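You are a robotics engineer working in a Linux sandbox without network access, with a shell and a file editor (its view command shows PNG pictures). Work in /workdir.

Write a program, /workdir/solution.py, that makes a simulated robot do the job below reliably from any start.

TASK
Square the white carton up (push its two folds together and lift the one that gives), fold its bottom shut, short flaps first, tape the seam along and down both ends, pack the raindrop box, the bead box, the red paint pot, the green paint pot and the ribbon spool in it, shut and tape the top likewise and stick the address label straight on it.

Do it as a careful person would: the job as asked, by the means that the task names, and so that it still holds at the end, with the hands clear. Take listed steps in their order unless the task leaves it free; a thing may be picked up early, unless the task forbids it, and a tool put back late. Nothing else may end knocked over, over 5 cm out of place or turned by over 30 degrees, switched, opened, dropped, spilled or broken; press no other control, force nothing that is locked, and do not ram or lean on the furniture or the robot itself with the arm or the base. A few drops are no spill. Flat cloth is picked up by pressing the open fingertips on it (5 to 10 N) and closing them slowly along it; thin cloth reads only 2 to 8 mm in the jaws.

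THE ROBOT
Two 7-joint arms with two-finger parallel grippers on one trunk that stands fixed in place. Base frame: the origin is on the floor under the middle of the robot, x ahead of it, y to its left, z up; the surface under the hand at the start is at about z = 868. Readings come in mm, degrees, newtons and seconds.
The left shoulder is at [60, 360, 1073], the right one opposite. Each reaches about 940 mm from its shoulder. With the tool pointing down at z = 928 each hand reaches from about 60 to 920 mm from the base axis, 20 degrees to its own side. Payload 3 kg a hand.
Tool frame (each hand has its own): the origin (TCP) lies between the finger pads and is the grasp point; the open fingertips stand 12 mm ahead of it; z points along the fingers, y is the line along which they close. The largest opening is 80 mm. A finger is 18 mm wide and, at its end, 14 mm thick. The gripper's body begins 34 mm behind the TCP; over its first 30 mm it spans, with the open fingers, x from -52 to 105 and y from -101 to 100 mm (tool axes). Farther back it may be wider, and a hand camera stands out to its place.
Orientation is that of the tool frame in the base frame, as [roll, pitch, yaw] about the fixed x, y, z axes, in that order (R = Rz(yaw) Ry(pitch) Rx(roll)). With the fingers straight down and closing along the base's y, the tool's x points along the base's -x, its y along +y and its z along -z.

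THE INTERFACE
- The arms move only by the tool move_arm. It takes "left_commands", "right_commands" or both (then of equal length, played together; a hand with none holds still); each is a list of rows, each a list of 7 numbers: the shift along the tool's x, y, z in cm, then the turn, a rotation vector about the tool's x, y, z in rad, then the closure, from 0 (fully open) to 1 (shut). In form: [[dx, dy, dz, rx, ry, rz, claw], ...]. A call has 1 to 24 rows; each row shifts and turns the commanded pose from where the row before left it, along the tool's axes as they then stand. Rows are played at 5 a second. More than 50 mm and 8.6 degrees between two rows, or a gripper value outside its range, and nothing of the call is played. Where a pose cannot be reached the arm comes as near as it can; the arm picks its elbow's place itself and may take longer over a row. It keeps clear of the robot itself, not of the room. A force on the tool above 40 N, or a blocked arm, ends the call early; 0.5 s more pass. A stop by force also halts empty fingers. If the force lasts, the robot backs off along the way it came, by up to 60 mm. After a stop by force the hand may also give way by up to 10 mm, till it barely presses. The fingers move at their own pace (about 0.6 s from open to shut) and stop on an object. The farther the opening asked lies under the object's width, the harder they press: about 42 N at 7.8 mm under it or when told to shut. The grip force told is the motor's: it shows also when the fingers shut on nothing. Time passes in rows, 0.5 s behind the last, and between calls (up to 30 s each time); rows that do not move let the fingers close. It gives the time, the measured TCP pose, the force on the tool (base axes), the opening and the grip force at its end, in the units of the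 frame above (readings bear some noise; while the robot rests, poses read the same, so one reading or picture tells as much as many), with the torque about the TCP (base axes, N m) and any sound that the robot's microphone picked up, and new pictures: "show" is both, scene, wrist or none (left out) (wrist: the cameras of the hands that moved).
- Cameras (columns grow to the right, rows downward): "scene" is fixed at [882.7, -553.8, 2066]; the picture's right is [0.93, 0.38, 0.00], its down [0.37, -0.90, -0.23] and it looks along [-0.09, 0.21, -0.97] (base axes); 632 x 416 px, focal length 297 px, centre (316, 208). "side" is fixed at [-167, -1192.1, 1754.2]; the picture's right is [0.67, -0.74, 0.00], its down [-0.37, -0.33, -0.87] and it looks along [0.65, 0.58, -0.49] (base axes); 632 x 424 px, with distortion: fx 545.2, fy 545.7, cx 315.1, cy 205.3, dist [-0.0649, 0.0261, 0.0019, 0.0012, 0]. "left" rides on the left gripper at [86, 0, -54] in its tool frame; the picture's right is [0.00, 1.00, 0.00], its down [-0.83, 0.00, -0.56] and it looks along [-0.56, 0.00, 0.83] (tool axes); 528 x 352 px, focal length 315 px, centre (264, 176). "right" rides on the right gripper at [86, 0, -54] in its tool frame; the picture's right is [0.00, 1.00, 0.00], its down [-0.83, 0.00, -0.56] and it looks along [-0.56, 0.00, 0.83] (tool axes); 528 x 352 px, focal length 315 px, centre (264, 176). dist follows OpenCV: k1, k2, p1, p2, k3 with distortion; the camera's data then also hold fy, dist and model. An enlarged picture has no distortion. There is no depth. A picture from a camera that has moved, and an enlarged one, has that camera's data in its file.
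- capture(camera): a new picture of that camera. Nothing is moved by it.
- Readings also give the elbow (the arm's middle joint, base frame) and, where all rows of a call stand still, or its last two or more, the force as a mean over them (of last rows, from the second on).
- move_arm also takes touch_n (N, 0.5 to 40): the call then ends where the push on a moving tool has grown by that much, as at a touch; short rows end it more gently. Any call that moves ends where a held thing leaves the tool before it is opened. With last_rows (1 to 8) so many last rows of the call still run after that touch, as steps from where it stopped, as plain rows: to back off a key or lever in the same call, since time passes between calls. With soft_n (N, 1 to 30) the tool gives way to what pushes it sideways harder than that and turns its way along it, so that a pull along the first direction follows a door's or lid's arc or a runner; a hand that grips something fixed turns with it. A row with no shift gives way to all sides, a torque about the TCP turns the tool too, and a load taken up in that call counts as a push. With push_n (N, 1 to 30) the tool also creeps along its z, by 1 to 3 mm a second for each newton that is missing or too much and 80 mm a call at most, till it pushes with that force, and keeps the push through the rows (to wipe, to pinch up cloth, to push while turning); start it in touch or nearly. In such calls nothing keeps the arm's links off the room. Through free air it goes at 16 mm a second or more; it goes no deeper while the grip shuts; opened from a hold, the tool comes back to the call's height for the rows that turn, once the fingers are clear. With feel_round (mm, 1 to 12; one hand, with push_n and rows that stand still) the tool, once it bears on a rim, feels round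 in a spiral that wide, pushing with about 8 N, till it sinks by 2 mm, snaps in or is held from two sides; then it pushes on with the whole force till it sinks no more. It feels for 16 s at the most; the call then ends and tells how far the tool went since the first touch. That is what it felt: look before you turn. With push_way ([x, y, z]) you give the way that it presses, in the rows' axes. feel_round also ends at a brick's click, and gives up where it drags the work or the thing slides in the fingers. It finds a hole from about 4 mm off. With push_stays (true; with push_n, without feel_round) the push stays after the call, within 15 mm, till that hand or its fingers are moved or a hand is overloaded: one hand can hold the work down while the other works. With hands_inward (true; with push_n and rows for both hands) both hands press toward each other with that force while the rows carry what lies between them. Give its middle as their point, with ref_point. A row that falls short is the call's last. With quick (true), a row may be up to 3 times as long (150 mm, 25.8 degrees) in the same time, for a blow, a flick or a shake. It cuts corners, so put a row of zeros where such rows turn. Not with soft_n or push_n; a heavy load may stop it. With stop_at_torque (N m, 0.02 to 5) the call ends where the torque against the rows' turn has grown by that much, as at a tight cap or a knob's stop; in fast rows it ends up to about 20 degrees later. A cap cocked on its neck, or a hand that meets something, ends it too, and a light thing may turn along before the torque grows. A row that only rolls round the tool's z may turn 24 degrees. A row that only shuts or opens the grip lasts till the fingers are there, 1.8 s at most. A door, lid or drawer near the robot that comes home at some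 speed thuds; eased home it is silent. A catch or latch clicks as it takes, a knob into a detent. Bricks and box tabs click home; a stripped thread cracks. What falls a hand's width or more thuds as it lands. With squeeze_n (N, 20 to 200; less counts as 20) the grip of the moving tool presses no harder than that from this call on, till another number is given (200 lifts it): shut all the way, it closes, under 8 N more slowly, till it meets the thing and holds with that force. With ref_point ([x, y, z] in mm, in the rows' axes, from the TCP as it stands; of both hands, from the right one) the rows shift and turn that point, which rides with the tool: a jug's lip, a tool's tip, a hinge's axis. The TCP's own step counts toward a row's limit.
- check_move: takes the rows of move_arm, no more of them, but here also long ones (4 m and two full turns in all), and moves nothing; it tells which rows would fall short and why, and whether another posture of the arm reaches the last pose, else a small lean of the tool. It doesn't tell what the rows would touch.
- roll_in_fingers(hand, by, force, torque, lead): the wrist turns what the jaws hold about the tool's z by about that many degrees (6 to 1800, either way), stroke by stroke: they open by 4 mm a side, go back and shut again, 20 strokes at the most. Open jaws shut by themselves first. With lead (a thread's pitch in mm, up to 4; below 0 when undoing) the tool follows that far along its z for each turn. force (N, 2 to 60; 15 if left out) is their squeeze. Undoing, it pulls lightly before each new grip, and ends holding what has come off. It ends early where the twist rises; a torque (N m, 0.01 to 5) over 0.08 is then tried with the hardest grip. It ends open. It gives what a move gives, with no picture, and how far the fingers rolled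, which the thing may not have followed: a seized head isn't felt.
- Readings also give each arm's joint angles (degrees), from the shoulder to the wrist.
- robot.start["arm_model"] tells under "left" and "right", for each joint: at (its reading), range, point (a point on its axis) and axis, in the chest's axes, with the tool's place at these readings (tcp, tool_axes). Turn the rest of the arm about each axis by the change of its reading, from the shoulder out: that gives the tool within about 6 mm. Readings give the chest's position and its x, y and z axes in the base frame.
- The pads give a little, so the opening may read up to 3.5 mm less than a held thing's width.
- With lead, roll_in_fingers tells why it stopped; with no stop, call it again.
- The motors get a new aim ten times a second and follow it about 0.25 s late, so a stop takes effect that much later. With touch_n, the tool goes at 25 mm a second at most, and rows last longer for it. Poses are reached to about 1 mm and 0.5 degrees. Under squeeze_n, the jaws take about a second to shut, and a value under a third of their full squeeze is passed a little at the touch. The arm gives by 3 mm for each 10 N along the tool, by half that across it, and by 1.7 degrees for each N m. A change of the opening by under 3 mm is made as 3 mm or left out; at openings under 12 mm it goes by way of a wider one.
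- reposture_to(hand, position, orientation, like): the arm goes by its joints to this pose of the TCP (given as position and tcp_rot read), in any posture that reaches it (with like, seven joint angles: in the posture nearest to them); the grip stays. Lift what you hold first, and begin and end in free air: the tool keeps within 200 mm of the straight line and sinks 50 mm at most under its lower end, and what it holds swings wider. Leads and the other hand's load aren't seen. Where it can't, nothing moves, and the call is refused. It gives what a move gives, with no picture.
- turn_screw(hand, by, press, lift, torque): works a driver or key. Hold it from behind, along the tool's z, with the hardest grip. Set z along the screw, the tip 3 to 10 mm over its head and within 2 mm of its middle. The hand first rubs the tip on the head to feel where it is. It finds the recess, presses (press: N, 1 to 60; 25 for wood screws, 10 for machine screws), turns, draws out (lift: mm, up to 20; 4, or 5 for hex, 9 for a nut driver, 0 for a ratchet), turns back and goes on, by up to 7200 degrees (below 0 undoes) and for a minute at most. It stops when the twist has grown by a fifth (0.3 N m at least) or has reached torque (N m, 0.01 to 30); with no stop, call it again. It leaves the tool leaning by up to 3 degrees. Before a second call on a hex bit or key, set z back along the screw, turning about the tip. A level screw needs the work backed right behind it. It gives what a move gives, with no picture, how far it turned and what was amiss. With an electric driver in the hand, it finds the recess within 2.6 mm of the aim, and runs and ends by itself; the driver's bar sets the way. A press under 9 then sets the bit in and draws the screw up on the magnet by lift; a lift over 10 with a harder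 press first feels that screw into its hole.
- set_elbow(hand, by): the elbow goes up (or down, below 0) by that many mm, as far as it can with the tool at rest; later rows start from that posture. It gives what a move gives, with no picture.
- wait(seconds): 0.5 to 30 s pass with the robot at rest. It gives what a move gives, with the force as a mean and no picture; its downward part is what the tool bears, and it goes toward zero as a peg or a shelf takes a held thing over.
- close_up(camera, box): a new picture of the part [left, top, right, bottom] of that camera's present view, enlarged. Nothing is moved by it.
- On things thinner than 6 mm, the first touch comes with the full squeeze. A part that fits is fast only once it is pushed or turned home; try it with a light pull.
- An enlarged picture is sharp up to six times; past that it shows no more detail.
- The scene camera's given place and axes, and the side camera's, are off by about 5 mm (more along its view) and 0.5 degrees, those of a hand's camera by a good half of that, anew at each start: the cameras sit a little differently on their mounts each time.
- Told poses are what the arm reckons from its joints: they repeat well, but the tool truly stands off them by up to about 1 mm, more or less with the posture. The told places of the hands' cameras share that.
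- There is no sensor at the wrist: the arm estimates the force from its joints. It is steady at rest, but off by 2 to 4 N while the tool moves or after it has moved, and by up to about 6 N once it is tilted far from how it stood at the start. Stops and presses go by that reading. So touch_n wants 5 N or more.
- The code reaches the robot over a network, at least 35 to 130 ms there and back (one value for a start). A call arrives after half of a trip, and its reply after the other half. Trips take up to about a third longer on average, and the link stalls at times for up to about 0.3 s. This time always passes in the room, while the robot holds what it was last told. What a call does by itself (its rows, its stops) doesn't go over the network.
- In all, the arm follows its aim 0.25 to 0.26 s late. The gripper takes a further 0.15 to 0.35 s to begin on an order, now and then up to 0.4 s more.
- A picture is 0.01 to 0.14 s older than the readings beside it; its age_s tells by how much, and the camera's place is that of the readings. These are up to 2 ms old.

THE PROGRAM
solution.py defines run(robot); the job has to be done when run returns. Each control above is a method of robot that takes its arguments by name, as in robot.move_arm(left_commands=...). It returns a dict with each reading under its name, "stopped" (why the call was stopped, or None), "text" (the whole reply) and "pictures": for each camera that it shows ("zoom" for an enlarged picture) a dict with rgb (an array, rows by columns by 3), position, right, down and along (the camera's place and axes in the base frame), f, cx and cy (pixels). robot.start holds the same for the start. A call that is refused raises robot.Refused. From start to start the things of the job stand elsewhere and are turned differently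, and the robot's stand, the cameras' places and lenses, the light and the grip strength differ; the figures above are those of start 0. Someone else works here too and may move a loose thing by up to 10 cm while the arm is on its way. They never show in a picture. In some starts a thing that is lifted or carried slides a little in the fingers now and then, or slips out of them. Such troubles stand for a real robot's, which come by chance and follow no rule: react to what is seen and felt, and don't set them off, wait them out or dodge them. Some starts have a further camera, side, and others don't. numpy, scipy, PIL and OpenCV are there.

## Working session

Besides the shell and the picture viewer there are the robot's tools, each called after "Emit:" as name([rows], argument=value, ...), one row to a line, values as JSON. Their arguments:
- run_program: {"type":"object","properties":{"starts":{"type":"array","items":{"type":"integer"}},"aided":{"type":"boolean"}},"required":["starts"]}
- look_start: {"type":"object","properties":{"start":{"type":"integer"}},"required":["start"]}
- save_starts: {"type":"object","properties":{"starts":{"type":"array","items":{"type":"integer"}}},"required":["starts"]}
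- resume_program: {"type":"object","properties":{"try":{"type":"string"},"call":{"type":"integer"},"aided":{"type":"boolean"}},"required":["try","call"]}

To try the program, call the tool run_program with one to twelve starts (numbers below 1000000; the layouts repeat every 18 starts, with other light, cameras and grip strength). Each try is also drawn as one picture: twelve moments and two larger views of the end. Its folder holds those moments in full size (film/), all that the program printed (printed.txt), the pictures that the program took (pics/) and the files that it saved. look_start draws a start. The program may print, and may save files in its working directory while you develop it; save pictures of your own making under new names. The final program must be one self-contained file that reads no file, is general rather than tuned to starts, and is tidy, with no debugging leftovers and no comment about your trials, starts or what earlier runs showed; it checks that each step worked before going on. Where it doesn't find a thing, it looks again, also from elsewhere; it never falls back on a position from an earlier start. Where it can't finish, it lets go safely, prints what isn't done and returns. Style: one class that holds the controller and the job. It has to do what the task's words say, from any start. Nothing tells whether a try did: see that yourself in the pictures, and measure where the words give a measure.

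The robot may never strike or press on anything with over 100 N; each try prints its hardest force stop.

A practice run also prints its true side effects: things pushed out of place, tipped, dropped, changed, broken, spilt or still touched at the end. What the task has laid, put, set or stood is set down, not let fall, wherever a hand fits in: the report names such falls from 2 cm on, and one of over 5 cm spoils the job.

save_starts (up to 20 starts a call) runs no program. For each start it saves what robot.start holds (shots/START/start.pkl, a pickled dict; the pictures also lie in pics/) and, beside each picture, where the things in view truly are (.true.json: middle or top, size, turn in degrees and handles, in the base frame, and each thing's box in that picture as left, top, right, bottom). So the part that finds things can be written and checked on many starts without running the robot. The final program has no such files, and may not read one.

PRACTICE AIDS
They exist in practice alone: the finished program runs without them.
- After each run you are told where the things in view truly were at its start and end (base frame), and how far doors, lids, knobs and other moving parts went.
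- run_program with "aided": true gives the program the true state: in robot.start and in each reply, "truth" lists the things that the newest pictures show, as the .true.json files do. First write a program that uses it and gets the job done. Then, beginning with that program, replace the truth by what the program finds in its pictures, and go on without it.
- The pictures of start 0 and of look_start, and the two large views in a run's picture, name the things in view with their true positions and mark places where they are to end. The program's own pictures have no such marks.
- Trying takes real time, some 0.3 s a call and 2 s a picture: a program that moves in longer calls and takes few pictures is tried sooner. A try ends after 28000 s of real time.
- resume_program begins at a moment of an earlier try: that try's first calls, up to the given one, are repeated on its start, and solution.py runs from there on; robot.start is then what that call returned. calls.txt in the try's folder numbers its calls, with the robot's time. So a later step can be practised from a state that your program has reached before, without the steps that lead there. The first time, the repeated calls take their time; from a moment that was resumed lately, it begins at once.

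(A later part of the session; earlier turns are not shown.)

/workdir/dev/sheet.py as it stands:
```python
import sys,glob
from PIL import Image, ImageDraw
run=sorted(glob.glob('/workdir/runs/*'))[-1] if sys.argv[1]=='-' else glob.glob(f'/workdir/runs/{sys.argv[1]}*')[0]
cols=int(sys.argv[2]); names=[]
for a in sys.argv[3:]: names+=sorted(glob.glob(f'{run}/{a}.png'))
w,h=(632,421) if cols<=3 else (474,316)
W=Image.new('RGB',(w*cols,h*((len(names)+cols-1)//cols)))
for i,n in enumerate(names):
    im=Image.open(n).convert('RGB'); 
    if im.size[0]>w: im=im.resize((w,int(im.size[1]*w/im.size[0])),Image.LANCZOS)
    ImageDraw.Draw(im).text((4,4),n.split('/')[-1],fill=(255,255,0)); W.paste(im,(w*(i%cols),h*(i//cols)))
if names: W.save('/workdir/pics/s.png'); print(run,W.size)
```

View /workdir/runs/141_start14017/film.png

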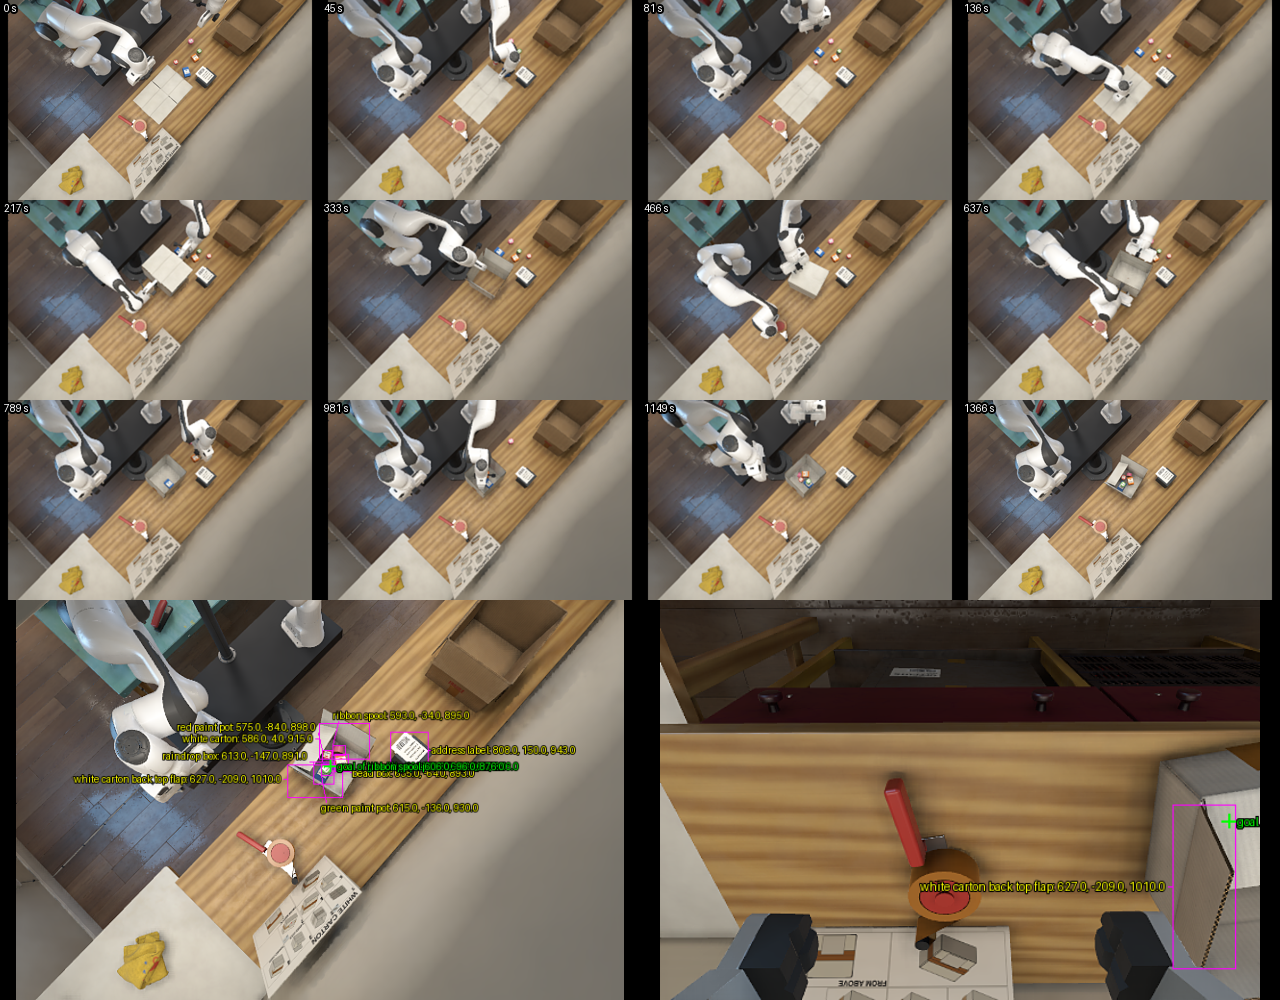

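```bash
cd /workdir; cat runs/141_start14017/printed.txt; ls runs/141_start14017/pics | grep png | tr '\n' ' '; sed -n 1,292p dev/job.py
```

```text
Setback: a flap is jammed
Setback: a flap is jammed
Setback: a flap is jammed
Setback: could not fold the flaps in
Not done: fold its top shut; tape its top; stick the label on
000_left.png 000_right.png 000_scene.png 000_side.png 004_left.png 005_right.png 007_left.png 008_right.png 010_left.png 011_right.png 015_left.png 017_left.png 020_left.png 022_left.png 026_left.png 054_left.png 076_left.png 079_left.png 082_left.png 104_left.png 108_left.png 109_right.png 139_left.png 140_right.png 145_left.png 146_right.png 234_left.png 235_right.png 264_left.png 265_right.png 336_left.png 337_right.png 340_right.png 358_right.png 361_right.png 367_right.png 370_right.png 372_right.png 374_right.png 390_right.png 456_left.png 457_right.png 461_right.png 466_right.png 534_left.png 535_right.png 538_left.png 540_left.png 542_left.png 544_left.png 546_left.png 549_left.png 550_right.png 576_left.png 577_right.png 582_left.png 600_left.png 604_left.png 633_left.png 637_left.png 668_left.png 671_left.png 706_left.png 709_left.png 730_left.png 736_left.png 737_right.png 765_left.png 766_right.png 794_left.png 795_right.png 849_left.png 850_right.png 904_left.png 905_right.png     # ---------------------------------------------------------------- planning

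    def feeder_outline(self):
        return outline(*self.label, -60, 82, -61, 61)

    def thing_outline(self, name):
        width, length = self.size[name][:2]
        return outline(*self.things[name], -length / 2, length / 2, -width / 2, width / 2)

    def choose_places(self):
        """Where the carton is squared up, taped and packed, clear of the rest and in reach."""
        feeder = self.feeder_outline()
        roll = self.gun[0] + turn(Z, self.gun[1]) @ GUN_ROLL
        behind_gun = outline(vec(self.edge + 385, roll[1]), 0, 0, 200, -300, 150)

        def station(x, y):
            """Turned so that the right arm is neither folded up at one end nor stretched at the other."""
            return vec(x, y, BENCH), 10 + (580 - x) / 10 + (y + 190) / 25

        def room(place):
            middle, yaw = place
            body = outline(middle, yaw, *BODY)
            return min(body[:, 0].min() - self.edge + 10,
                       gap(body, feeder) - 20,
                       gap(outline(middle, yaw, 0, 200, -35, 35), feeder) - 10,
                       gap(outline(middle, yaw, 100, 260, -280, 0), behind_gun),
                       body[:, 1].min() - roll[1] - 260,
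                       spare("left", middle + turn(Z, yaw) @ vec(40, LONG_HINGE, 300)) - 10,
                       middle[0] - 520, 652 - middle[0], 25) - abs(middle[1] + 200) / 50

        self.station = max((station(x, y) for x in range(510, 670, 4) for y in range(-290, -60, 5)), key=room)
        y = self.station[0][1]

        def rightmost(x, z, least):
            """The farthest place to the right, from `least` on, that the left hand has in reach."""
            return next(y for y in np.arange(least, 300, 5) if spare("left", vec(x, y, BENCH + z)) > 15)

        x = max(self.edge + 112, 505)       # close to the robot, a full quarter turn would bring the arms together
        self.packing = vec(x, rightmost(x + 43, 245, y), BENCH), min(90 + (x - 600) / 8, 90)
        x = self.edge + 100
        self.squaring = vec(x, rightmost(x, 190, roll[1] + 142 - FLAT[2] + 135) - 135, BENCH), 0

    # ------------------------------------------------------------ small things

    def hand_room(self, p, yaw, opening, obstacles, lean=0):
        """Room round a hand that points down with its TCP at p; obstacles: (outline, heights over the bench)."""
        z = round(p[2] - BENCH)
        return min([gap(outline(p, yaw, *box), shape) for shape, (low, high) in obstacles
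                    for box in hand_parts(opening, lean, low - z, high + 3 - z)], default=99)

    def obstacles(self, but=None):
        found = [(outline(*self.label, *FEEDER), (0, LABEL_HEIGHT + 2)),
                 (outline(*self.label, *LABEL), (LABEL_HEIGHT - 12, LABEL_HEIGHT + 2)),
                 (outline(vec(self.edge, self.left_end - 6), 0, 0, 500, 0, 400), (0, 250))]
        found += [(self.thing_outline(name), (0, self.size[name][2])) for name in self.things if name != but]
        if self.carton is not None:
            found.append((outline(*self.carton, *BODY), (0, 200)))
        return found

    def grasp(self, name, by, packing):
        """TCP, yaw and the thing's width between the jaws, with the hand turned `by` on it."""
        width, length, height, is_round = self.size[name]
        middle, lie = self.things[name]
        under, _, off_centre = PACKED[name][1:] if packing else (LOWEST, 0, 0)
        p = middle - turn(Z, lie + by) @ X * (off_centre if self.size[name] == THINGS[name] else 0)
        p[2] = BENCH + max(height - 9, 24, LOWEST - under)      # any lower, a pad would jam in the spool
        return p, lie + by, width if is_round or by % 180 == 0 else length

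    def choose_grasp(self, name, hands, packing):
        """The roomiest grasp: its room, the hand and its turn on the thing."""
        width, length, _, is_round = self.size[name]
        obstacles = self.obstacles(but=name)

        def rated(hand, by):
            p, yaw, span = self.grasp(name, by, packing)
            room = self.hand_room(p, yaw, span + 16, obstacles)
            return min(room, 14) + self.comfort(hand, p, yaw) - (0 if span == width else 5), room, hand, by

        turns = range(PACKED[name][2] if packing else 0, 360, 10 if is_round else 180 if packing or length > 70 else 90)
        return max(rated(hand, by) for hand in hands for by in turns)[1:]

    def comfort(self, hand, p, yaw):
        """Falls as a hand that points down nears the end of its reach or of its wrist's range."""
        return (min(spare(hand, p + 110 * Z) - 10, 0) / 2 + min(self.unwound(hand, p, yaw)[1] - 40, 0) / 3
                - abs(wrap(yaw)) / 200 - norm(p - SHOULDER[hand]) / 200)

    def drag(self, hand, start, yaw, end, end_yaw, opening, lean=0, grip=False):
        """Slides a thing slowly along the bench, with the fingertips at `start`: on its top, or gripping it."""
        lean = lean or leaning(hand, start + 80 * Z, yaw)
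        R = down(yaw, lean)
        p = start - TIP * R @ Z + (0 if grip else 8) * Z
        self.travel(hand, start, yaw, opening)
        self.move(mm=25, **{hand: [(p - (90 if grip else 60) * R @ Z, R)]})
        if self.descend(hand, p) and (grip or self.feel(hand, -Z, 8, 18, step=1)):
            if grip:
                self.jaws(hand, SHUT_ON_THING)
            goal = self.aim[hand][0] + (end - start) * (1, 1, 0), down(end_yaw, lean)
            self.move(mm=3, deg=1, options={"touch_n": 22}, **{hand: [goal]})
            if grip:
                self.jaws(hand, opening)
        if lean:
            self.move(mm=25, **{hand: [(self.aim[hand][0] - 70 * self.aim[hand][1] @ Z,)]})
        self.rise(hand, start[2] + 110)

    def presses(self, name):
        """Ways to bear on a thing's top."""
        (middle, lie), (width, length, height, _) = self.things[name], self.size[name]
        spots = [0 * X] + [part * turn(Z, way) @ X for way in range(0, 360, 45) for part in (0.5, 1)]
        for yaw, lean, spot in itertools.product(range(0, 360, 15), (0, 20, 35), spots):
            off = turn(Z, lie) @ (spot * (length / 2 - 4, width / 2 - 4, 0))
            corner = 7 * turn(Z, yaw) @ X if lean else 0        # a leaning fingertip bears with its edge
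            yield SimpleNamespace(grip=False, yaw=yaw, lean=lean, opening=8, off=off,
                                  tip=middle + off + height * Z - corner, cost=norm(off) / 1.5)

    def grips(self, name):
        """Ways to take a thing by its sides, with the hand leaning enough to reach under the label."""
        (middle, lie), (width, length, _, is_round) = self.things[name], self.size[name]
        for by, lean, back in itertools.product(range(0, 360, 15 if is_round else 90), (30, 45), (0, 6, 12, 18)):
            span, depth = (length, width) if by % 180 else (width, length)
            if span < 65 and back <= (6 if is_round else depth / 2 - 8):
                off = back * turn(Z, lie + by) @ X
                yield SimpleNamespace(grip=True, yaw=lie + by, lean=lean, opening=span + 16, off=off, cost=back / 4,
                                      tip=middle + off + 22 * Z + TIP * down(lie + by, lean) @ Z)

    def hold_room(self, hold, step, obstacles):
        """Room round the hand that presses or grips a thing, once that has slid by `step`."""
        p = hold.tip + step - TIP * down(hold.yaw, hold.lean) @ Z
        if not hold.grip:
            p[2] += 9 * sincos(hold.lean)[0] - 4
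        return self.hand_room(p, hold.yaw, hold.opening, obstacles, hold.lean)

    def best_holds(self, name, hands, obstacles):
        """The presses and grips with most room and reach."""
        found = []
        for hand in hands:
            for hold in (*self.presses(name), *self.grips(name)):
                hold.hand, hold.room = hand, self.hold_room(hold, 0, obstacles)
                reach = spare(hand, hold.tip + 80 * Z, down(hold.yaw, hold.lean) @ Z)
                hold.ease = (min(hold.room, 30) / 4 + 2 * min(hold.room - 8, 0) + 6 * min(reach - 5, 0)
                             + self.comfort(hand, hold.tip, hold.yaw) - hold.cost - math.sqrt(2 * hold.lean))
                found.append(hold)
        found.sort(key=lambda hold: -hold.ease)
        return [hold for hold in found[:40] if hold.ease > found[0].ease - 12]

    def choose_drag(self, name, hands, packing):
        """How to slide a thing to where the hand has room and reach to grip it: the room for that, hold and step."""
        (middle, lie), obstacles, base = self.things[name], self.obstacles(but=name), self.thing_outline(name)
        if self.carton is None:
            obstacles.append((outline(*self.flat, *FLAT), (0, 10)))

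        def worth(step):
            gaps = []
            for part in (0.5, 1):
                self.things[name] = middle + part * step, lie
                gaps += [gap(self.thing_outline(name), shape) for shape, _ in obstacles]
            return (min(self.choose_grasp(name, hands, packing)[0], 14) + 2 * min(*gaps, 10) - norm(step) / 50
                    + 10 * min(middle[0] + step[0] - self.edge - 45, 0)
                    + min(max(spare(hand, middle + step + 110 * Z) for hand in hands) - 10, 0) / 2)

        def tipping(hold, step):
            """How far outside its base a pressed thing would bear on the bench."""
            ahead = step / norm(step) * (0.6 * self.size[name][2] - (0 if hold.lean else 9))
            return 0 if hold.grip else max(gap(outline(middle + hold.off + ahead, 0, -1, 1, -1, 1), base), 0)

        holds, plans = self.best_holds(name, hands, obstacles), []
        for step in (turn(Z, way) @ X * far for way in range(0, 360, 30) for far in (30, 55, 80)):
            value = worth(step)
            for hold in holds:
                room = min(self.hold_room(hold, part * step, obstacles) for part in (0.25, 0.6, 1))
                plans.append((value + hold.ease + 2 * min(room - 6, 0) - 3 * tipping(hold, step),
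                              min(room, hold.room), hold, step))
        self.things[name] = middle, lie
        return max(plans, key=lambda plan: plan[0])[1:]

    def in_the_way(self, name, hands):
        """A neighbour that can be picked up and without which there is room to grip the thing for packing."""
        for other in [each for each in self.things if each != name]:
            place = self.things.pop(other)
            room = self.choose_grasp(name, hands, True)[0]
            self.things[other] = place
            if min(room, self.choose_grasp(other, hands, False)[0]) > 4:
                return other
        return None

    def make_room(self, name, hands, packing, reached):
        """For a thing that the hand does not reach or fit round: moves the carton, a neighbour or the thing itself."""
        place, apart = self.carton, math.inf
        if place is not None and place[0][1] > self.gun[0][1] + 300:
            apart = gap(self.thing_outline(name), outline(*place, *BODY))
        room, hold, step = self.choose_drag(name, hands, packing)
        if apart < 40 and reached or apart < 95 and room < 3:
            self.place_carton((place[0] - 55 * Y, place[1]), OPEN)
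            self.set_aside(name, hands)
            self.place_carton(place, OPEN)
        elif neighbour := packing and reached and self.in_the_way(name, hands):
            self.set_aside(neighbour, hands)
        else:
            self.things[name] = self.things[name][0] + step, self.things[name][1]
            self.drag(hold.hand, hold.tip, hold.yaw, hold.tip + step, hold.yaw, hold.opening, hold.lean, hold.grip)

    def take(self, name, hands, packing=False):
        """Picks a thing up; tells the hand, the grasp and the thing's width in it."""
        for tries in range(10):
            room, hand, by = self.choose_grasp(name, hands, packing)
            self.park(*(other for other in HANDS if other != hand))
            p, yaw, span = self.grasp(name, by, packing)
            self.travel(hand, p, yaw, span + 16)
            close = self.hand_room(p + 80 * Z, yaw, span + 16, self.obstacles(but=name)) > 3
            self.move(**{hand: [(p + 80 * Z if close else None,)] * 3})
            (middle, lie), size = self.things[name], self.size[name]
            found = self.see_thing(name, [self.view(hand)], around(middle, 120))
            if not found:
                self.find_thing(name, hand)
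                if room >= 3:
                    continue
                found = self.things[name]       # the label may hide it from close by
            self.things[name] = found[0], 0 if self.size[name][3] else lie + wrap(found[1] - lie, 180)
            if norm(found[0] - middle) > 15 or abs(self.things[name][1] - lie) > 15 or self.size[name] != size:
                continue
            reached = spare(hand, p + 60 * Z) >= 0
            if room < 3 or not reached:
                self.make_room(name, (hand,) if reached else hands, packing, reached)
                continue
            p, yaw, _ = self.grasp(name, by, packing)
            self.move(**{hand: [(p + 60 * Z, down(yaw))]})
            if self.descend(hand, p):
                self.jaws(hand, SHUT_ON_THING)
                self.rise(hand, p[2] + 15)
                if self.holds(hand, span) or name in self.fallen and self.carries(hand):
                    return hand, p, yaw, span
                self.move(mm=12, options={"touch_n": 6}, **{hand: [(p,)]})
                self.jaws(hand, span + 16)
            if tries > 2:
                self.fallen.add(name)
        raise Stuck(f"could not pick up the {name}")

    def set_down(self, hand, p, above=14):
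        """Lowers what the hand holds to p, or till it bears, and lets go."""
        if self.descend(hand, p + above * Z):
            self.feel(hand, -Z, 3, above + 1, step=2.5)
        self.jaws(hand, min(self.width(hand) + 12, 80))

    def zones(self):
        """The parts of the bench that the work on the carton takes up from now on."""
        zones = [outline(*self.station, -175, 230, -200, 175), outline(*self.packing, -140, 175, -160, 125)]
        if self.carton is None:
            zones += [outline(*self.flat, -160, 160, -330, 130), outline(*self.squaring, -170, 170, -340, 165),
                      outline(vec(self.edge + 120, self.station[0][1]), 0, -170, 170, -170, 170)]
        return zones

    def free_spot(self, name, hand, span):
        """Where, and with which yaw, a hand can leave a thing for the left one to pick up again."""
        obstacles, zones = self.obstacles(but=name), self.zones()
        length = sum(self.size[name][:2]) - span

        def worth(place):
            p, yaw = vec(place[0], place[1], BENCH + 20), place[2]
            shape = outline(p, yaw, -length / 2, length / 2, -span / 2, span / 2)
            apart = min(gap(shape, other) for other, _ in obstacles)
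            room = self.hand_room(p, yaw, span + 16, obstacles)
            lack = min(apart - 8, room - 5, self.unwound(hand, p, yaw)[1] - 15,
                       *(spare(each, p + 110 * Z) - 10 for each in (hand, "left")), 0)
            return (100 * lack + 10 * min(*(gap(shape, zone) - 10 for zone in zones), 0)
                    + min(apart, 42) + min(room, 14) + self.comfort(hand, p, yaw) - place[1] / 50)

        x, y, yaw = max(itertools.product(np.arange(45, 300, 15) + self.edge, np.arange(-60, self.left_end - 50, 15),
                                          (0, 90, 180, -90)), key=worth)
        return vec(x, y, BENCH), yaw

    def set_aside(self, name, hands):
        hand, p, _, span = self.take(name, hands)
        spot, yaw = self.free_spot(name, hand, span)
        self.travel(hand, spot, yaw)
        if self.carries(hand):
            self.set_down(hand, vec(spot[0], spot[1], p[2]))
        if self.aim[hand][0][2] > p[2] + 20:
            self.fallen.add(name)
        self.things[name] = vec(*self.aim[hand][0][:2], BENCH), yaw + (0 if span == self.size[name][0] else 90)

    def clear_bench(self):
        """Moves the things that lie where the carton is to be worked on, or out of reach."""
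        for name in sorted(self.things, key=lambda n: -self.things[n][0][1]):
            for _ in range(3):
                self.find_thing(name, "left" if self.things[name][0][1] > -150 else "right")
                if (min(gap(self.thing_outline(name), zone) for zone in self.zones()) > 0
                        and spare("left", self.things[name][0] + 135 * Z) > 5):
                    break
                self.set_aside(name, HANDS)
        self.park(*HANDS)

    # ------------------------------------------------------------- squaring up
```

```bash
cd /workdir; python3 dev/sheet.py 141_start14017 4 'pics/582_left' 'pics/60[04]_left' 'pics/63[37]_left' 'pics/668_left' 'pics/671_left' 'pics/70[69]_left' 'pics/730_left' 'pics/73[67]_*'; sed -n 535,700p runs/141_start14017/calls.txt | awk '{printf "%s:%s:%s ", $1,$2,substr($4,1,3)}'
```

```text
/workdir/runs/141_start14017 (1896, 948)
535:763.2:mov 536:771.3:mov 537:772.1:mov 538:772.9:mov 539:773.6:mov 540:774.4:mov 541:775.2:mov 542:775.9:mov 543:776.7:mov 544:779.1:mov 545:781.5:mov 546:783.2:mov 547:783.3:cap 548:786.8:mov 549:788.5:mov 550:788.6:cap 551:789.6:mov 552:792.5:mov 553:794.3:mov 554:795.5:mov 555:797.8:mov 556:800.4:mov 557:805.3:mov 558:807.0:mov 559:807.9:mov 560:812.7:mov 561:814.5:mov 562:819.9:mov 563:827.9:mov 564:830.3:mov 565:835.6:mov 566:837.4:mov 567:845.6:mov 568:846.3:mov 569:847.1:mov 570:847.9:mov 571:848.6:mov 572:849.4:mov 573:850.1:mov 574:850.9:mov 575:852.7:mov 576:855.0:mov 577:856.0:mov 578:856.0:cap 579:861.5:mov 580:863.6:mov 581:865.4:mov 582:865.5:cap 583:866.3:mov 584:869.3:mov 585:871.1:mov 586:872.2:mov 587:874.7:mov 588:880.1:mov 589:882.4:mov 590:890.0:mov 591:892.4:mov 592:893.1:mov 593:900.8:mov 594:903.2:mov 595:908.5:mov 596:910.3:mov 597:918.3:mov 598:920.7:mov 599:926.0:mov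 600:933.8:mov 601:936.1:mov 602:937.9:mov 603:945.9:mov 604:946.7:mov 605:947.4:mov 606:948.2:mov 607:949.0:mov 608:951.1:mov 609:953.5:mov 610:954.5:mov 611:954.5:cap 612:958.7:mov 613:960.5:mov 614:960.6:cap 615:961.4:mov 616:964.3:mov 617:966.1:mov 618:967.3:mov 619:969.6:mov 620:973.8:mov 621:981.2:mov 622:983.7:mov 623:984.5:mov 624:991.8:mov 625:994.2:mov 626:998.4:mov 627:1006.4:mov 628:1008.9:mov 629:1014.3:mov 630:1022.1:mov 631:1024.4:mov 632:1026.3:mov 633:1034.0:mov 634:1036.3:mov 635:1041.7:mov 636:1044.7:mov 637:1052.4:mov 638:1054.8:mov 639:1057.7:mov 640:1065.1:mov 641:1067.4:mov 642:1069.2:mov 643:1077.1:mov 644:1078.7:mov 645:1081.1:mov 646:1082.0:mov 647:1082.1:cap 648:1085.1:mov 649:1086.9:mov 650:1086.9:cap 651:1087.8:mov 652:1090.7:mov 653:1092.3:mov 654:1093.5:mov 655:1095.8:mov 656:1099.0:mov 657:1105.6:mov 658:1107.4:mov 659:1108.1:mov 660:1114.7:mov 661:1116.5:mov 662:1122.0:mov 663:1129.2:mov 664:1130.0:mov 665:1130.8:mov 666:1131.5:mov 667:1133.9:mov 668:1136.3:mov 669:1137.2:mov 670:1137.3:cap 671:1138.6:mov 672:1143.9:mov 673:1145.4:rep 674:1149.2:mov 675:1149.2:cap 676:1149.3:cap 677:1151.8:mov 678:1155.9:mov 679:1157.5:mov 680:1160.8:mov 681:1162.3:mov 682:1163.1:mov 683:1163.9:mov 684:1164.6:mov 685:1165.5:mov 686:1166.2:mov 687:1167.0:mov 688:1167.7:mov 689:1168.5:mov 690:1170.5:mov 691:1175.8:mov 692:1177.4:mov 693:1178.8:mov 694:1181.3:mov 695:1184.5:mov 696:1185.7:mov 697:1186.8:mov 698:1189.6:mov 699:1190.5:mov 700:1191.7:mov 
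```

View /workdir/pics/s.png

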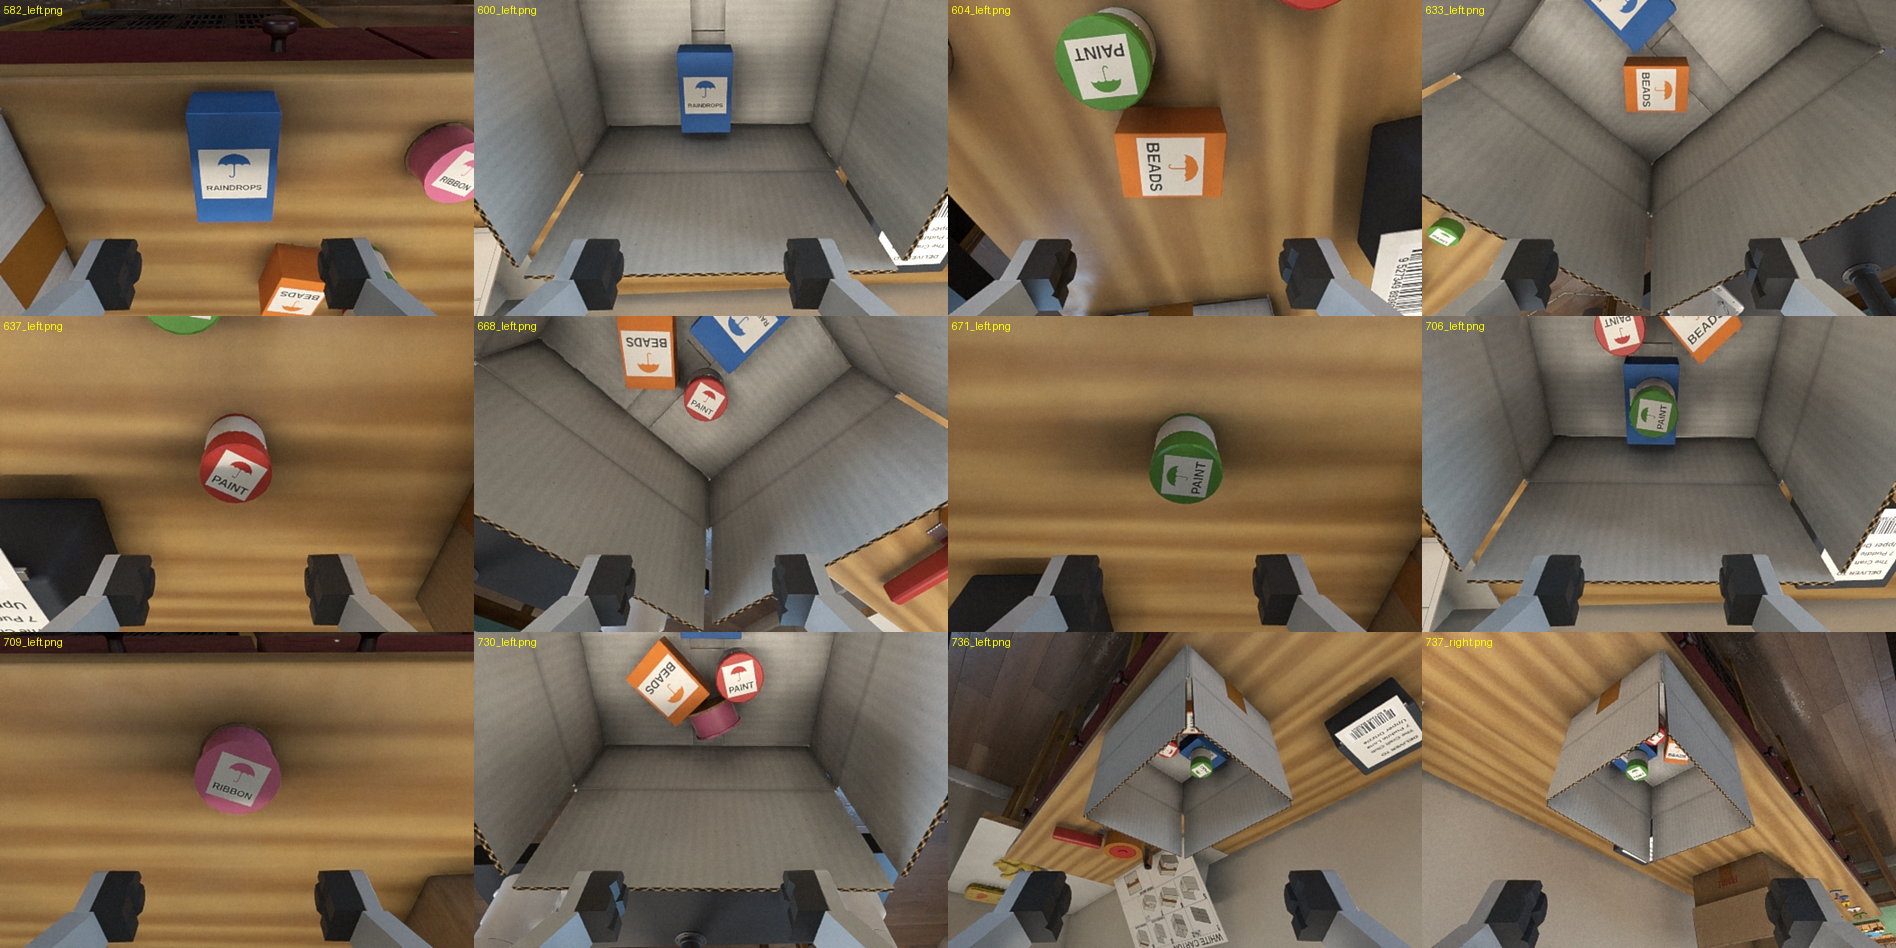

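```bash
cd /workdir; python3 dev/sheet.py 141_start14017 4 'pics/57[67]_*' 'pics/76[56]_*' 'pics/79[45]_*' 'pics/849_*' 'pics/850_*' 'pics/90[45]_*'; sed -n 436,559p dev/job.py; cat dev/v14.py; cat dev/v29.py; cat dev/tdrag.py; cat dev/body9.txt | cut -c1-250
```

```text
/workdir/runs/141_start14017 (1896, 948)

    def flap_grip(self, hand, splay=0, skew=0, lift=0, back=0):
        """Way point for jaws round that hand's long flap, bent outward by `splay`."""
        side = SIDE[hand]
        (s, c), (ahead, aside) = sincos(splay), sincos(skew)
        return self.at(side * (55 - LONG_HINGE * ahead), side * (LONG_HINGE * aside + FLAP_GRIP * s),
                       FLAP_GRIP * c + lift, turn(X, -side * splay) @ down(-90 - 90 * side), back=back)

    def grip_flaps(self):
        """Takes both long flaps. The palms bear on their edges first, so that the carton stays."""
        splay, skew = -self.flaps[0], self.skew
        for hand in HANDS:
            above = self.flap_grip(hand, splay, skew, back=68)
            self.must(**{hand: self.swing(hand, above[0], self.carton[1] - 90 - 90 * SIDE[hand], 44) + [above]})
            self.true_up(hand)
            self.must(mm=15, **{hand: [self.flap_grip(hand, splay, skew, back=4)]})
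        if all(self.feel(hand, self.aim[hand][1][:, 2], 3, 10) for hand in HANDS):
            self.must(**{hand: [(None, None, 0)] * 5 for hand in HANDS})
        if not all(1.5 < self.width(hand) < 8 for hand in HANDS):
            raise Stuck("a long flap is not in the jaws")

    def place_carton(self, place, flaps):
        """Carries the open carton there by its long flaps, squares it, and bends them as asked."""
        for slack in (1, 1, 1, 1.5, 2, 2):
            self.find_carton()
            middle, yaw = self.carton
            if (norm(middle - place[0]) < 12 * slack and abs(yaw - place[1]) < 5 * slack and abs(self.skew) < 5
                    and self.flaps == flaps):
                return
            if not self.attempt(self.grip_flaps):
                self.withdraw()
                continue
            if not self.attempt(lambda: self.carry_by_flaps(place, flaps)):
                self.carton = vec(*self.pinch_middle()[0][:2], BENCH), self.heading("right")
                self.move(mm=4, options={"touch_n": 8}, **{hand: [(self.aim[hand][0] - 12 * Z,)] for hand in HANDS})
            self.must(**{hand: [(None, None, 44)] * 4 for hand in HANDS})
            for hand in HANDS[::-1]:
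                self.shift(**{hand: -75 * self.aim[hand][1][:, 2]})
                self.park(hand)
        raise Stuck("could not set the carton square in its place")

    def carry_by_flaps(self, place, flaps):
        (middle, yaw), splay = self.carton, -self.flaps[0]
        ways = {hand: [self.flap_grip(hand, splay, self.skew, 12)] for hand in HANDS}
        for k in np.linspace(0, 1, 10)[1:]:
            self.carton = middle + (place[0] - middle) * k ** 2, yaw + (place[1] - yaw) * k
            for hand in HANDS:
                ways[hand].append(self.flap_grip(hand, splay, self.skew * (1 - k), 12))
        self.must(mm=15, deg=4, **ways)
        if self.top == TOP_UPTURNED and self.flaps == OPEN:
            self.train_creases()
        self.must(mm=4, **{hand: [self.flap_grip(hand, splay, lift=-1)] for hand in HANDS})
        if self.flaps != flaps:
            self.must(deg=7, **{hand: [self.flap_grip(hand, angle, lift=-1) for angle in (13, 26, 40, 28, 17)]
                                for hand in HANDS})
            self.flaps = flaps

    def train_creases(self):
        """Folds the tube nearly flat the other way, after which it springs back to square."""
        poses = [(splay, 0) for splay in (9, 18, 26)] + [(26, skew) for skew in range(16, 81, 16)]
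        self.must(mm=15, deg=5, **{hand: [self.flap_grip(hand, *pose, 12) for pose in poses + poses[-2::-1] + [(0, 0)]]
                                   for hand in HANDS})

    # ----------------------------------------------------------------- folding

    def on_long_flap(self, hand, angle, x, radius=72, off=0, tilt=None):
        """Way point for shut fingers on the outside of that hand's long flap."""
        side = SIDE[hand]
        s, c = sincos(angle)
        R = turn(X, -side * (90 - (np.clip(angle, 10, 55) if tilt is None else tilt))) @ down()
        return self.at(x, side * (LONG_HINGE - radius * s + (4 + off) * c),
                       radius * c + (4 + off) * s, R, 0, back=TIP)

    def fold_short_flaps(self):
        """Bears on each short flap's edge, so that the carton stays, and leads it in; holds both."""
        R = turn(X, 20) @ down(-90)
        self.must(right=self.swing("right", self.at(-90, -90, 145), self.carton[1] - 90, 0))
        for end in (-1, 1)[len(OPEN) - len(self.flaps):]:
            def on_edge(angle, lift):
                """The hand leans back to reach the far flap while that is upright."""
                s, c = sincos(angle)
                lean = turn(Y, min(angle - 45, 0) / 4 if end > 0 else 0)
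                return self.at(end * (SHORT_HINGE + 4 - (FLAP + 2) * s), 0, FLAP * c + lift, lean @ R, 0, back=TIP)

            for first in (0, 14, 28):
                self.must(mm=25, right=[on_edge(first, 20)])
                self.true_up("right")
                self.must(right=[on_edge(first, 5)])
                free = self.force("right")[2]
                gone = self.feel("right", -Z, 5, 11, step=1)
                if gone:
                    break
            lift = 5 - (gone or 5)
            for angle in range(first + 5, 21, 5):
                self.must(right=[on_edge(angle, lift)])
                lift += float(np.clip((self.force("right")[2] - free - 6) / 4, -1, 1))
            self.press(right=[on_edge(angle, lift) for angle in (30, 45, 60, 75, 90, 103)])
            self.must(mm=20, right=[on_edge(angle, lift) for angle, lift in ((80, 0), (60, 0), (45, 5), (45, 50))])
            self.flaps = self.flaps[:-1]
        self.flaps = AJAR
        self.must(right=[self.at(0, 0, 115, R, 80, back=TIP)] * 3 + [self.at(0, 0, 80, R, back=TIP)])
        self.must(mm=8, right=[self.at(0, 0, 40, R, back=TIP), self.at(0, 0, 10, R, 56, back=TIP),
                               self.at(0, 2, 0, turn(X, 28) @ down(-90), back=TIP)])

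    def fold_long_flaps(self):
        """Folds the left long flap over the short ones while they are held, then the right."""
        def flap(hand, angles, **how):
            return [self.on_long_flap(hand, angle, -64 if hand == "left" else 20, **how) for angle in angles]

        start = flap("left", [-20], off=50)[0]
        self.must(left=[(start[0] + 130 * Z, start[1], 0), start] + flap("left", [-20], off=10))
        self.press(left=flap("left", (0, 15, 30, 45, 60)))
        if self.aim["right"][0][2] < self.at(0, 0, 60)[2]:
            R = turn(X, 28) @ down(-90)
            self.must(mm=15, right=[self.at(0, -30, 70, R), self.at(0, -50, 160, R, 0)])
        self.press(left=flap("left", (75, 90)))
        start = flap("right", [-20], off=50)[0]
        self.must(right=[self.at(0, -200, 170, turn(X, 28) @ down()), (start[0] + 60 * Z, start[1])]
                  + flap("right", [-20], off=10))
        self.press(right=flap("right", (0, 20, 40, 60, 75, 90), radius=60))
        self.insist(self.robot.wait, seconds=12)    # creases take time to set; then both flaps spring back alike
        self.must(mm=10, left=flap("left", (75, 60)) + flap("left", [40], off=80),
                  right=flap("right", (75, 60), radius=60) + flap("right", [40], off=80))

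# replay of pictures of an unaided run
import sys, json, glob
from off import *
def views_of(run, s):
    out={}
    for f in sorted(glob.glob(f'/workdir/runs/{run}/pics/*_[lr]*.json')):
        n=f.split('/')[-1][:-5]; hand=n.split('_')[1]
        shot=json.load(open(f)); shot['rgb']=np.array(Image.open(f[:-5]+'.png').convert('RGB'))
        A=np.array([shot['right'],shot['down'],shot['along']])
        T=np.array([[0,1,0],[-0.829,0,-0.559],[-0.559,0,0.829]])
        tool=A.T@T
        out[n]=(hand,shot,tool)
    return out
def mk(s,hand,shot,tool):
    s.robot=SimpleNamespace(capture=lambda camera:{"pictures":{camera:shot}},Refused=KeyError); s.pose=lambda h:(None,tool)
    w=s.view(hand); w.rgb=shot['rgb']; return w
def start(run):
    s=Packer.__new__(Packer); s.size=dict(THINGS); s.fallen=set(); s.wood={}; s.cast={}; s.mount={h:np.zeros(3) for h in HANDS}
    P=views_of(run,s); names=sorted((n for n in P if not n.startswith('000')),key=lambda n:int(n.split('_')[0]))
    V=[mk(s,*P[n]) for n in names[:6]]
    for hand in HANDS:
        own=[v for v in V if v.hand==hand]; off=s.mount_offset(hand,own); s.mount[hand]=off
        for v in own: v.eye+=v.tool@off
    s.edge=s.see_edge(V); s.left_end=s.see_left_end(V)
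    return s,P,names,V
def draw(v,solids,colour):
    a=v.rgb.copy(); b=(np.dstack([shade(v,colour)]*3)*255).astype(np.uint8)
    for im in (a,b):
        for solid in solids: cv2.polylines(im,[cv2.convexHull(project(v,solid).astype(np.int32))],True,(255,0,0),1)
    return np.vstack([a,b])
if __name__=='__main__':
    s,P,names,V=start(sys.argv[1])
    print(s.edge,s.mount); s.flat, s.gun, s.label = s.see_flat(V), s.see_gun(V), s.see_label(V); s.choose_places(); print(s.flat,s.squaring)
    ims=[]
    for a,b in zip(names,names[1:]):
        if int(a[:3])>100 and a.endswith('left') and b.endswith('right'):
            W=[mk(s,*P[a]),mk(s,*P[b])]; f=s.see_flat(W); print(a,f, s.wood)
            ims.append(np.hstack([draw(w,s.flat_shape((*f[0][:2],f[1])),'white') for w in W]))
    Image.fromarray(np.hstack(ims[1:3])).save('/workdir/pics/s.png')
from v14 import *
s,P,names,V=start('136_start13021')
s.flat, s.gun, s.label = s.see_flat(V), s.see_gun(V), s.see_label(V); s.choose_places()
s.carton=s.packing; s.top=TOP_UPRIGHT; s.flaps=OPEN
print(s.see_carton([mk(s,*P['562_left']),mk(s,*P['563_right'])]))
def r(x):
    if isinstance(x,np.ndarray): return 'vec('+', '.join(f'{v:.3f}' for v in x)+')'
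    if isinstance(x,tuple): return '('+', '.join(map(r,x))+')'
    if isinstance(x,dict): return '{'+', '.join(f'{k!r}: {r(v)}' for k,v in x.items())+'}'
    return repr(float(x))
s.carton=s.see_carton([mk(s,*P['562_left']),mk(s,*P['563_right'])])[0]
body=''.join(f'    me.{k} = {r(getattr(s,k))}\n' for k in('mount','cast','wood','edge','left_end','flat','gun','label','station','packing','squaring','carton','top'))
body+='''    me.things = {'bead box':(vec(741,82,BENCH),5),'red paint pot':(vec(608,285,BENCH),0),'green paint pot':(vec(545,125,BENCH),0),'ribbon spool':(vec(645,167,BENCH),0)}
    me.opening["right"] = 80
    for f in ("drag", "place_carton", "set_aside", "make_room", "take"):
        def logged(*a, f=f, plain=getattr(me, f), **k):
            print(me.reply["time_s"], f, a, k, {n: np.round(v[0][:2]) for n, v in me.things.items()})
            out = plain(*a, **k)
            print(me.reply["time_s"], f, "done", me.reply["stopped"])
            return out
        setattr(me, f, logged)
    for name in list(me.things):
        print(name, me.attempt(lambda: me.pack(name)))
    me.park(*HANDS)
'''
open('body6.txt','w').write(body); print(body)
import sys
src=''.join(open(f).read() for f in ('head.py','job.py','job2.py','see.py'))
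src+='''

def run(robot):
    me = Packer(robot)
'''+open(sys.argv[1]).read()
open('../solution.py','w').write(src)
    me.mount = {'left': vec(1.031, -0.981, 0.587), 'right': vec(-1.345, -2.771, -0.492)}
    me.cast = {'left': vec(193.443, 151.916, 94.968), 'right': vec(153.857, 114.697, 71.094)}
    me.wood = {'left': vec(191.287, 153.470, 96.471), 'right': vec(175.439, 137.452, 85.319)}
    me.edge = 474.0
    me.left_end = 426.0
    me.flat = (vec(660.463, -130.081, 868.000), -0.34950842672921206)
    me.gun = (vec(670.481, -564.940, 897.000), 10.8873037550561)
    me.label = (vec(811.849, 102.099, 943.000), 0.3592889926497135)
    me.station = (vec(622.000, -125.000, 868.000), 8.4)
    me.packing = (vec(586.000, -115.000, 868.000), 88.25)
    me.squaring = (vec(574.000, -90.149, 868.000), 0.0)
    me.carton = (vec(581.858, -113.978, 868.000), 87.1627824653834)
    me.top = 93.8
    me.things = {'bead box':(vec(741,82,BENCH),5),'red paint pot':(vec(608,285,BENCH),0),'green paint pot':(vec(545,125,BENCH),0),'ribbon spool':(vec(645,167,BENCH),0)}
    me.opening["right"] = 80
    for f in ("drag", "place_carton", "set_aside", "make_room", "take"):
        def logged(*a, f=f, plain=getattr(me, f), **k):
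            print(me.reply["time_s"], f, a)
            out = plain(*a, **k)
            pass
            return out
        setattr(me, f, logged)
    np.set_printoptions(precision=0, suppress=True)
    print(me.attempt(lambda: me.put_in("bead box"), lambda: me.things.pop("bead box")))
    def shove(name, x, lie=0):
        me.rise("left", OVER_FLAPS)
        me.find_thing(name, "left")
        h = me.size[name][2]
        p = me.things[name][0]
        me.drag("left", p + vec(-3, 0, h), 180, vec(x - 3, 112, BENCH + h), 180, 8, 35)
        me.things[name] = vec(x, 112, BENCH), 0
        me.find_thing(name, "left")
        print("shoved", name, me.things[name])
    for name, x in (("ribbon spool", 761), ("green paint pot", 768)):
        print(name, me.attempt(lambda: shove(name, x), lambda: me.put_in(name), lambda: me.things.pop(name)))
    me.park(*HANDS)
```

View /workdir/pics/s.png

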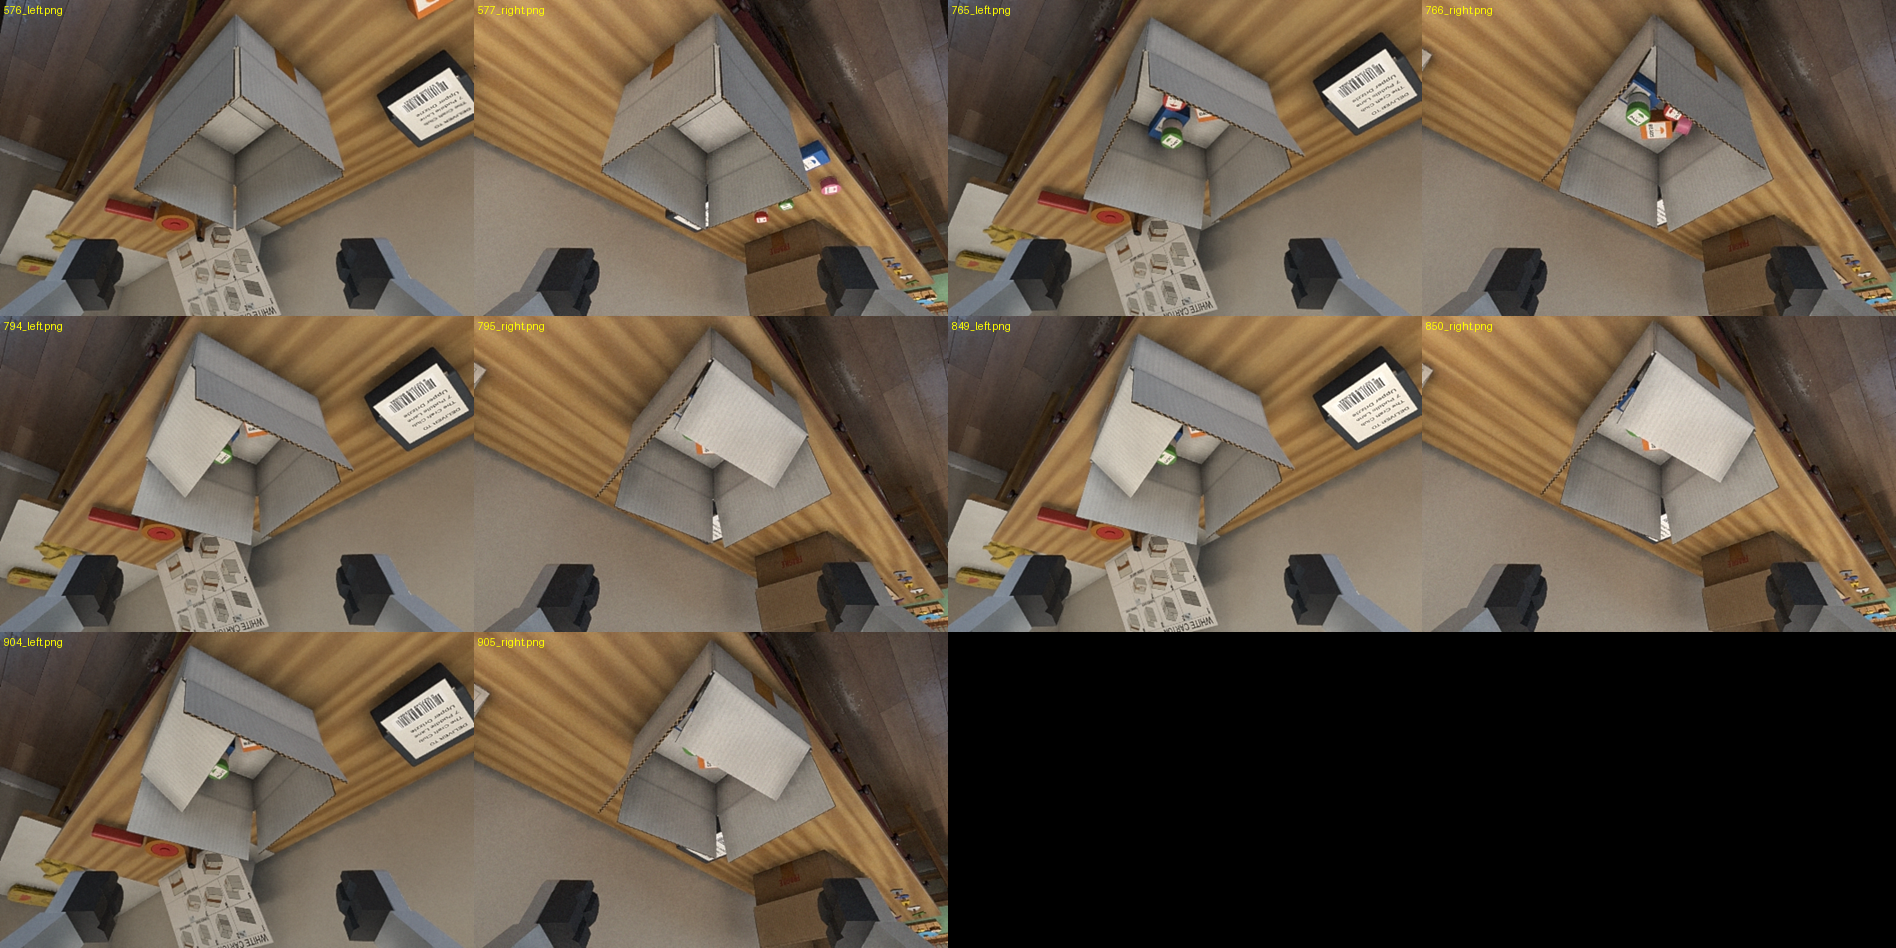

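```bash
cd /workdir; for r in 084 109 111 115 117 118 123 130 133 136 141; do for f in runs/${r}_*/printed.txt; do grep -H -v "^The carton is packed" $f | cut -c6-150 | sed 's/printed.txt://; s/; the commanded.*//' ; done; done | grep -v "^084" | head -80
```

```text
109_start5006/Setback: a flap is jammed
109_start5008/Setback: the green paint pot slipped out
111_start5015/Setback: the red paint pot slipped out
111_start5015/Setback: the red paint pot slipped out
111_start5015/Setback: the tape gun has slipped in the jaws
111_start5015/Setback: stopped in row 12 (right hand): the held thing left the tool
111_start5018/Setback: the label is not seen on the carton
111_start5018/Not done: stick the label on
111_start5019/Setback: stopped in row 9 (right hand): the held thing left the tool
111_start5019/Setback: the green paint pot slipped out
111_start5019/Setback: the ribbon spool slipped out
111_start6013/Setback: the tape gun has slipped in the jaws
111_start6019/Setback: stopped in row 13 (right hand): the held thing left the tool
115_start7008/Setback: the red paint pot slipped out
115_start7010/Setback: a flap is jammed
115_start7011/Setback: stopped in row 6 (right hand): the held thing left the tool
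115_start7013/Setback: could not slide the flat carton into place
115_start7013/Not done: square the carton up; fold its bottom shut; tape its bottom; turn it over; pack the raindrop box; pack the be
115_start7018/Setback: the tape does not stick
117_start8013/Setback: the green paint pot slipped out
117_start8014/Setback: the tape gun has slipped in the jaws
117_start8014/Setback: stopped in row 9 (right hand): the held thing left the tool
117_start8020/Setback: a place is out of reach
117_start8020/Setback: a place is out of reach
117_start8020/Setback: a place is out of reach
117_start8020/Setback: a place is out of reach
117_start8020/Setback: a place is out of reach
117_start8020/Setback: could not set the carton square in its place
117_start8020/Not done: fold its bottom shut; tape its bottom; turn it over; pack the raindrop box; pack the bead box; pack the red p
118_start9007/Setback: the green paint pot slipped out
118_start9008/Setback: stopped in row 6 (right hand): the held thing left the tool
118_start9013/Setback: stopped in row 6 (right hand): the held thing left the tool
118_start9014/Setback: the tape does not stick
118_start9016/Setback: the tape does not stick
123_start10017/Setback: stopped in row 6 (right hand): the force on the tool passed its limit at 40 N (the readings are from after th
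123_start10017/Not done: turn it over; pack the raindrop box; pack the bead box; pack the red paint pot; pack the green paint pot; pa
123_start10020/Setback: the green paint pot slipped out
123_start10023/Setback: the green paint pot slipped out
123_start10024/Setback: the red paint pot slipped out
123_start10025/Setback: the ribbon spool slipped out
130_start11021/Setback: the controller broke the call off; the robot may have moved
130_start11021/Not done: stick the label on
133_start11028/Setback: the raindrop box slipped out
133_start11031/Setback: stopped in row 6 (right hand): the held thing left the tool
133_start11031/Setback: the red paint pot slipped out
133_start11032/Setback: stopped in row 3 (right hand): the force on the tool passed its limit at 42 N (the readings are from after th
133_start12015/Setback: the bead box slipped out
136_start13018/Setback: the bead box slipped out
136_start13021/Setback: could not pick up the bead box
136_start13021/Setback: could not pick up the bead box
136_start13021/Setback: could not pick up the bead box
136_start13021/Setback: could not pick up the bead box
136_start13021/Setback: could not get the bead box into the carton
136_start13021/Not done: pack the bead box; pack the red paint pot; pack the green paint pot; pack the ribbon spool; fold its top shu
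141_start14009/Setback: stopped in row 6 (right hand): the held thing left the tool
141_start14009/Setback: could not find the tape gun
141_start14009/Not done: tape its top; stick the label on
141_start14012/Setback: the green paint pot slipped out
141_start14017/Setback: a flap is jammed
141_start14017/Setback: a flap is jammed
141_start14017/Setback: a flap is jammed
141_start14017/Setback: could not fold the flaps in
141_start14017/Not done: fold its top shut; tape its top; stick the label on
```

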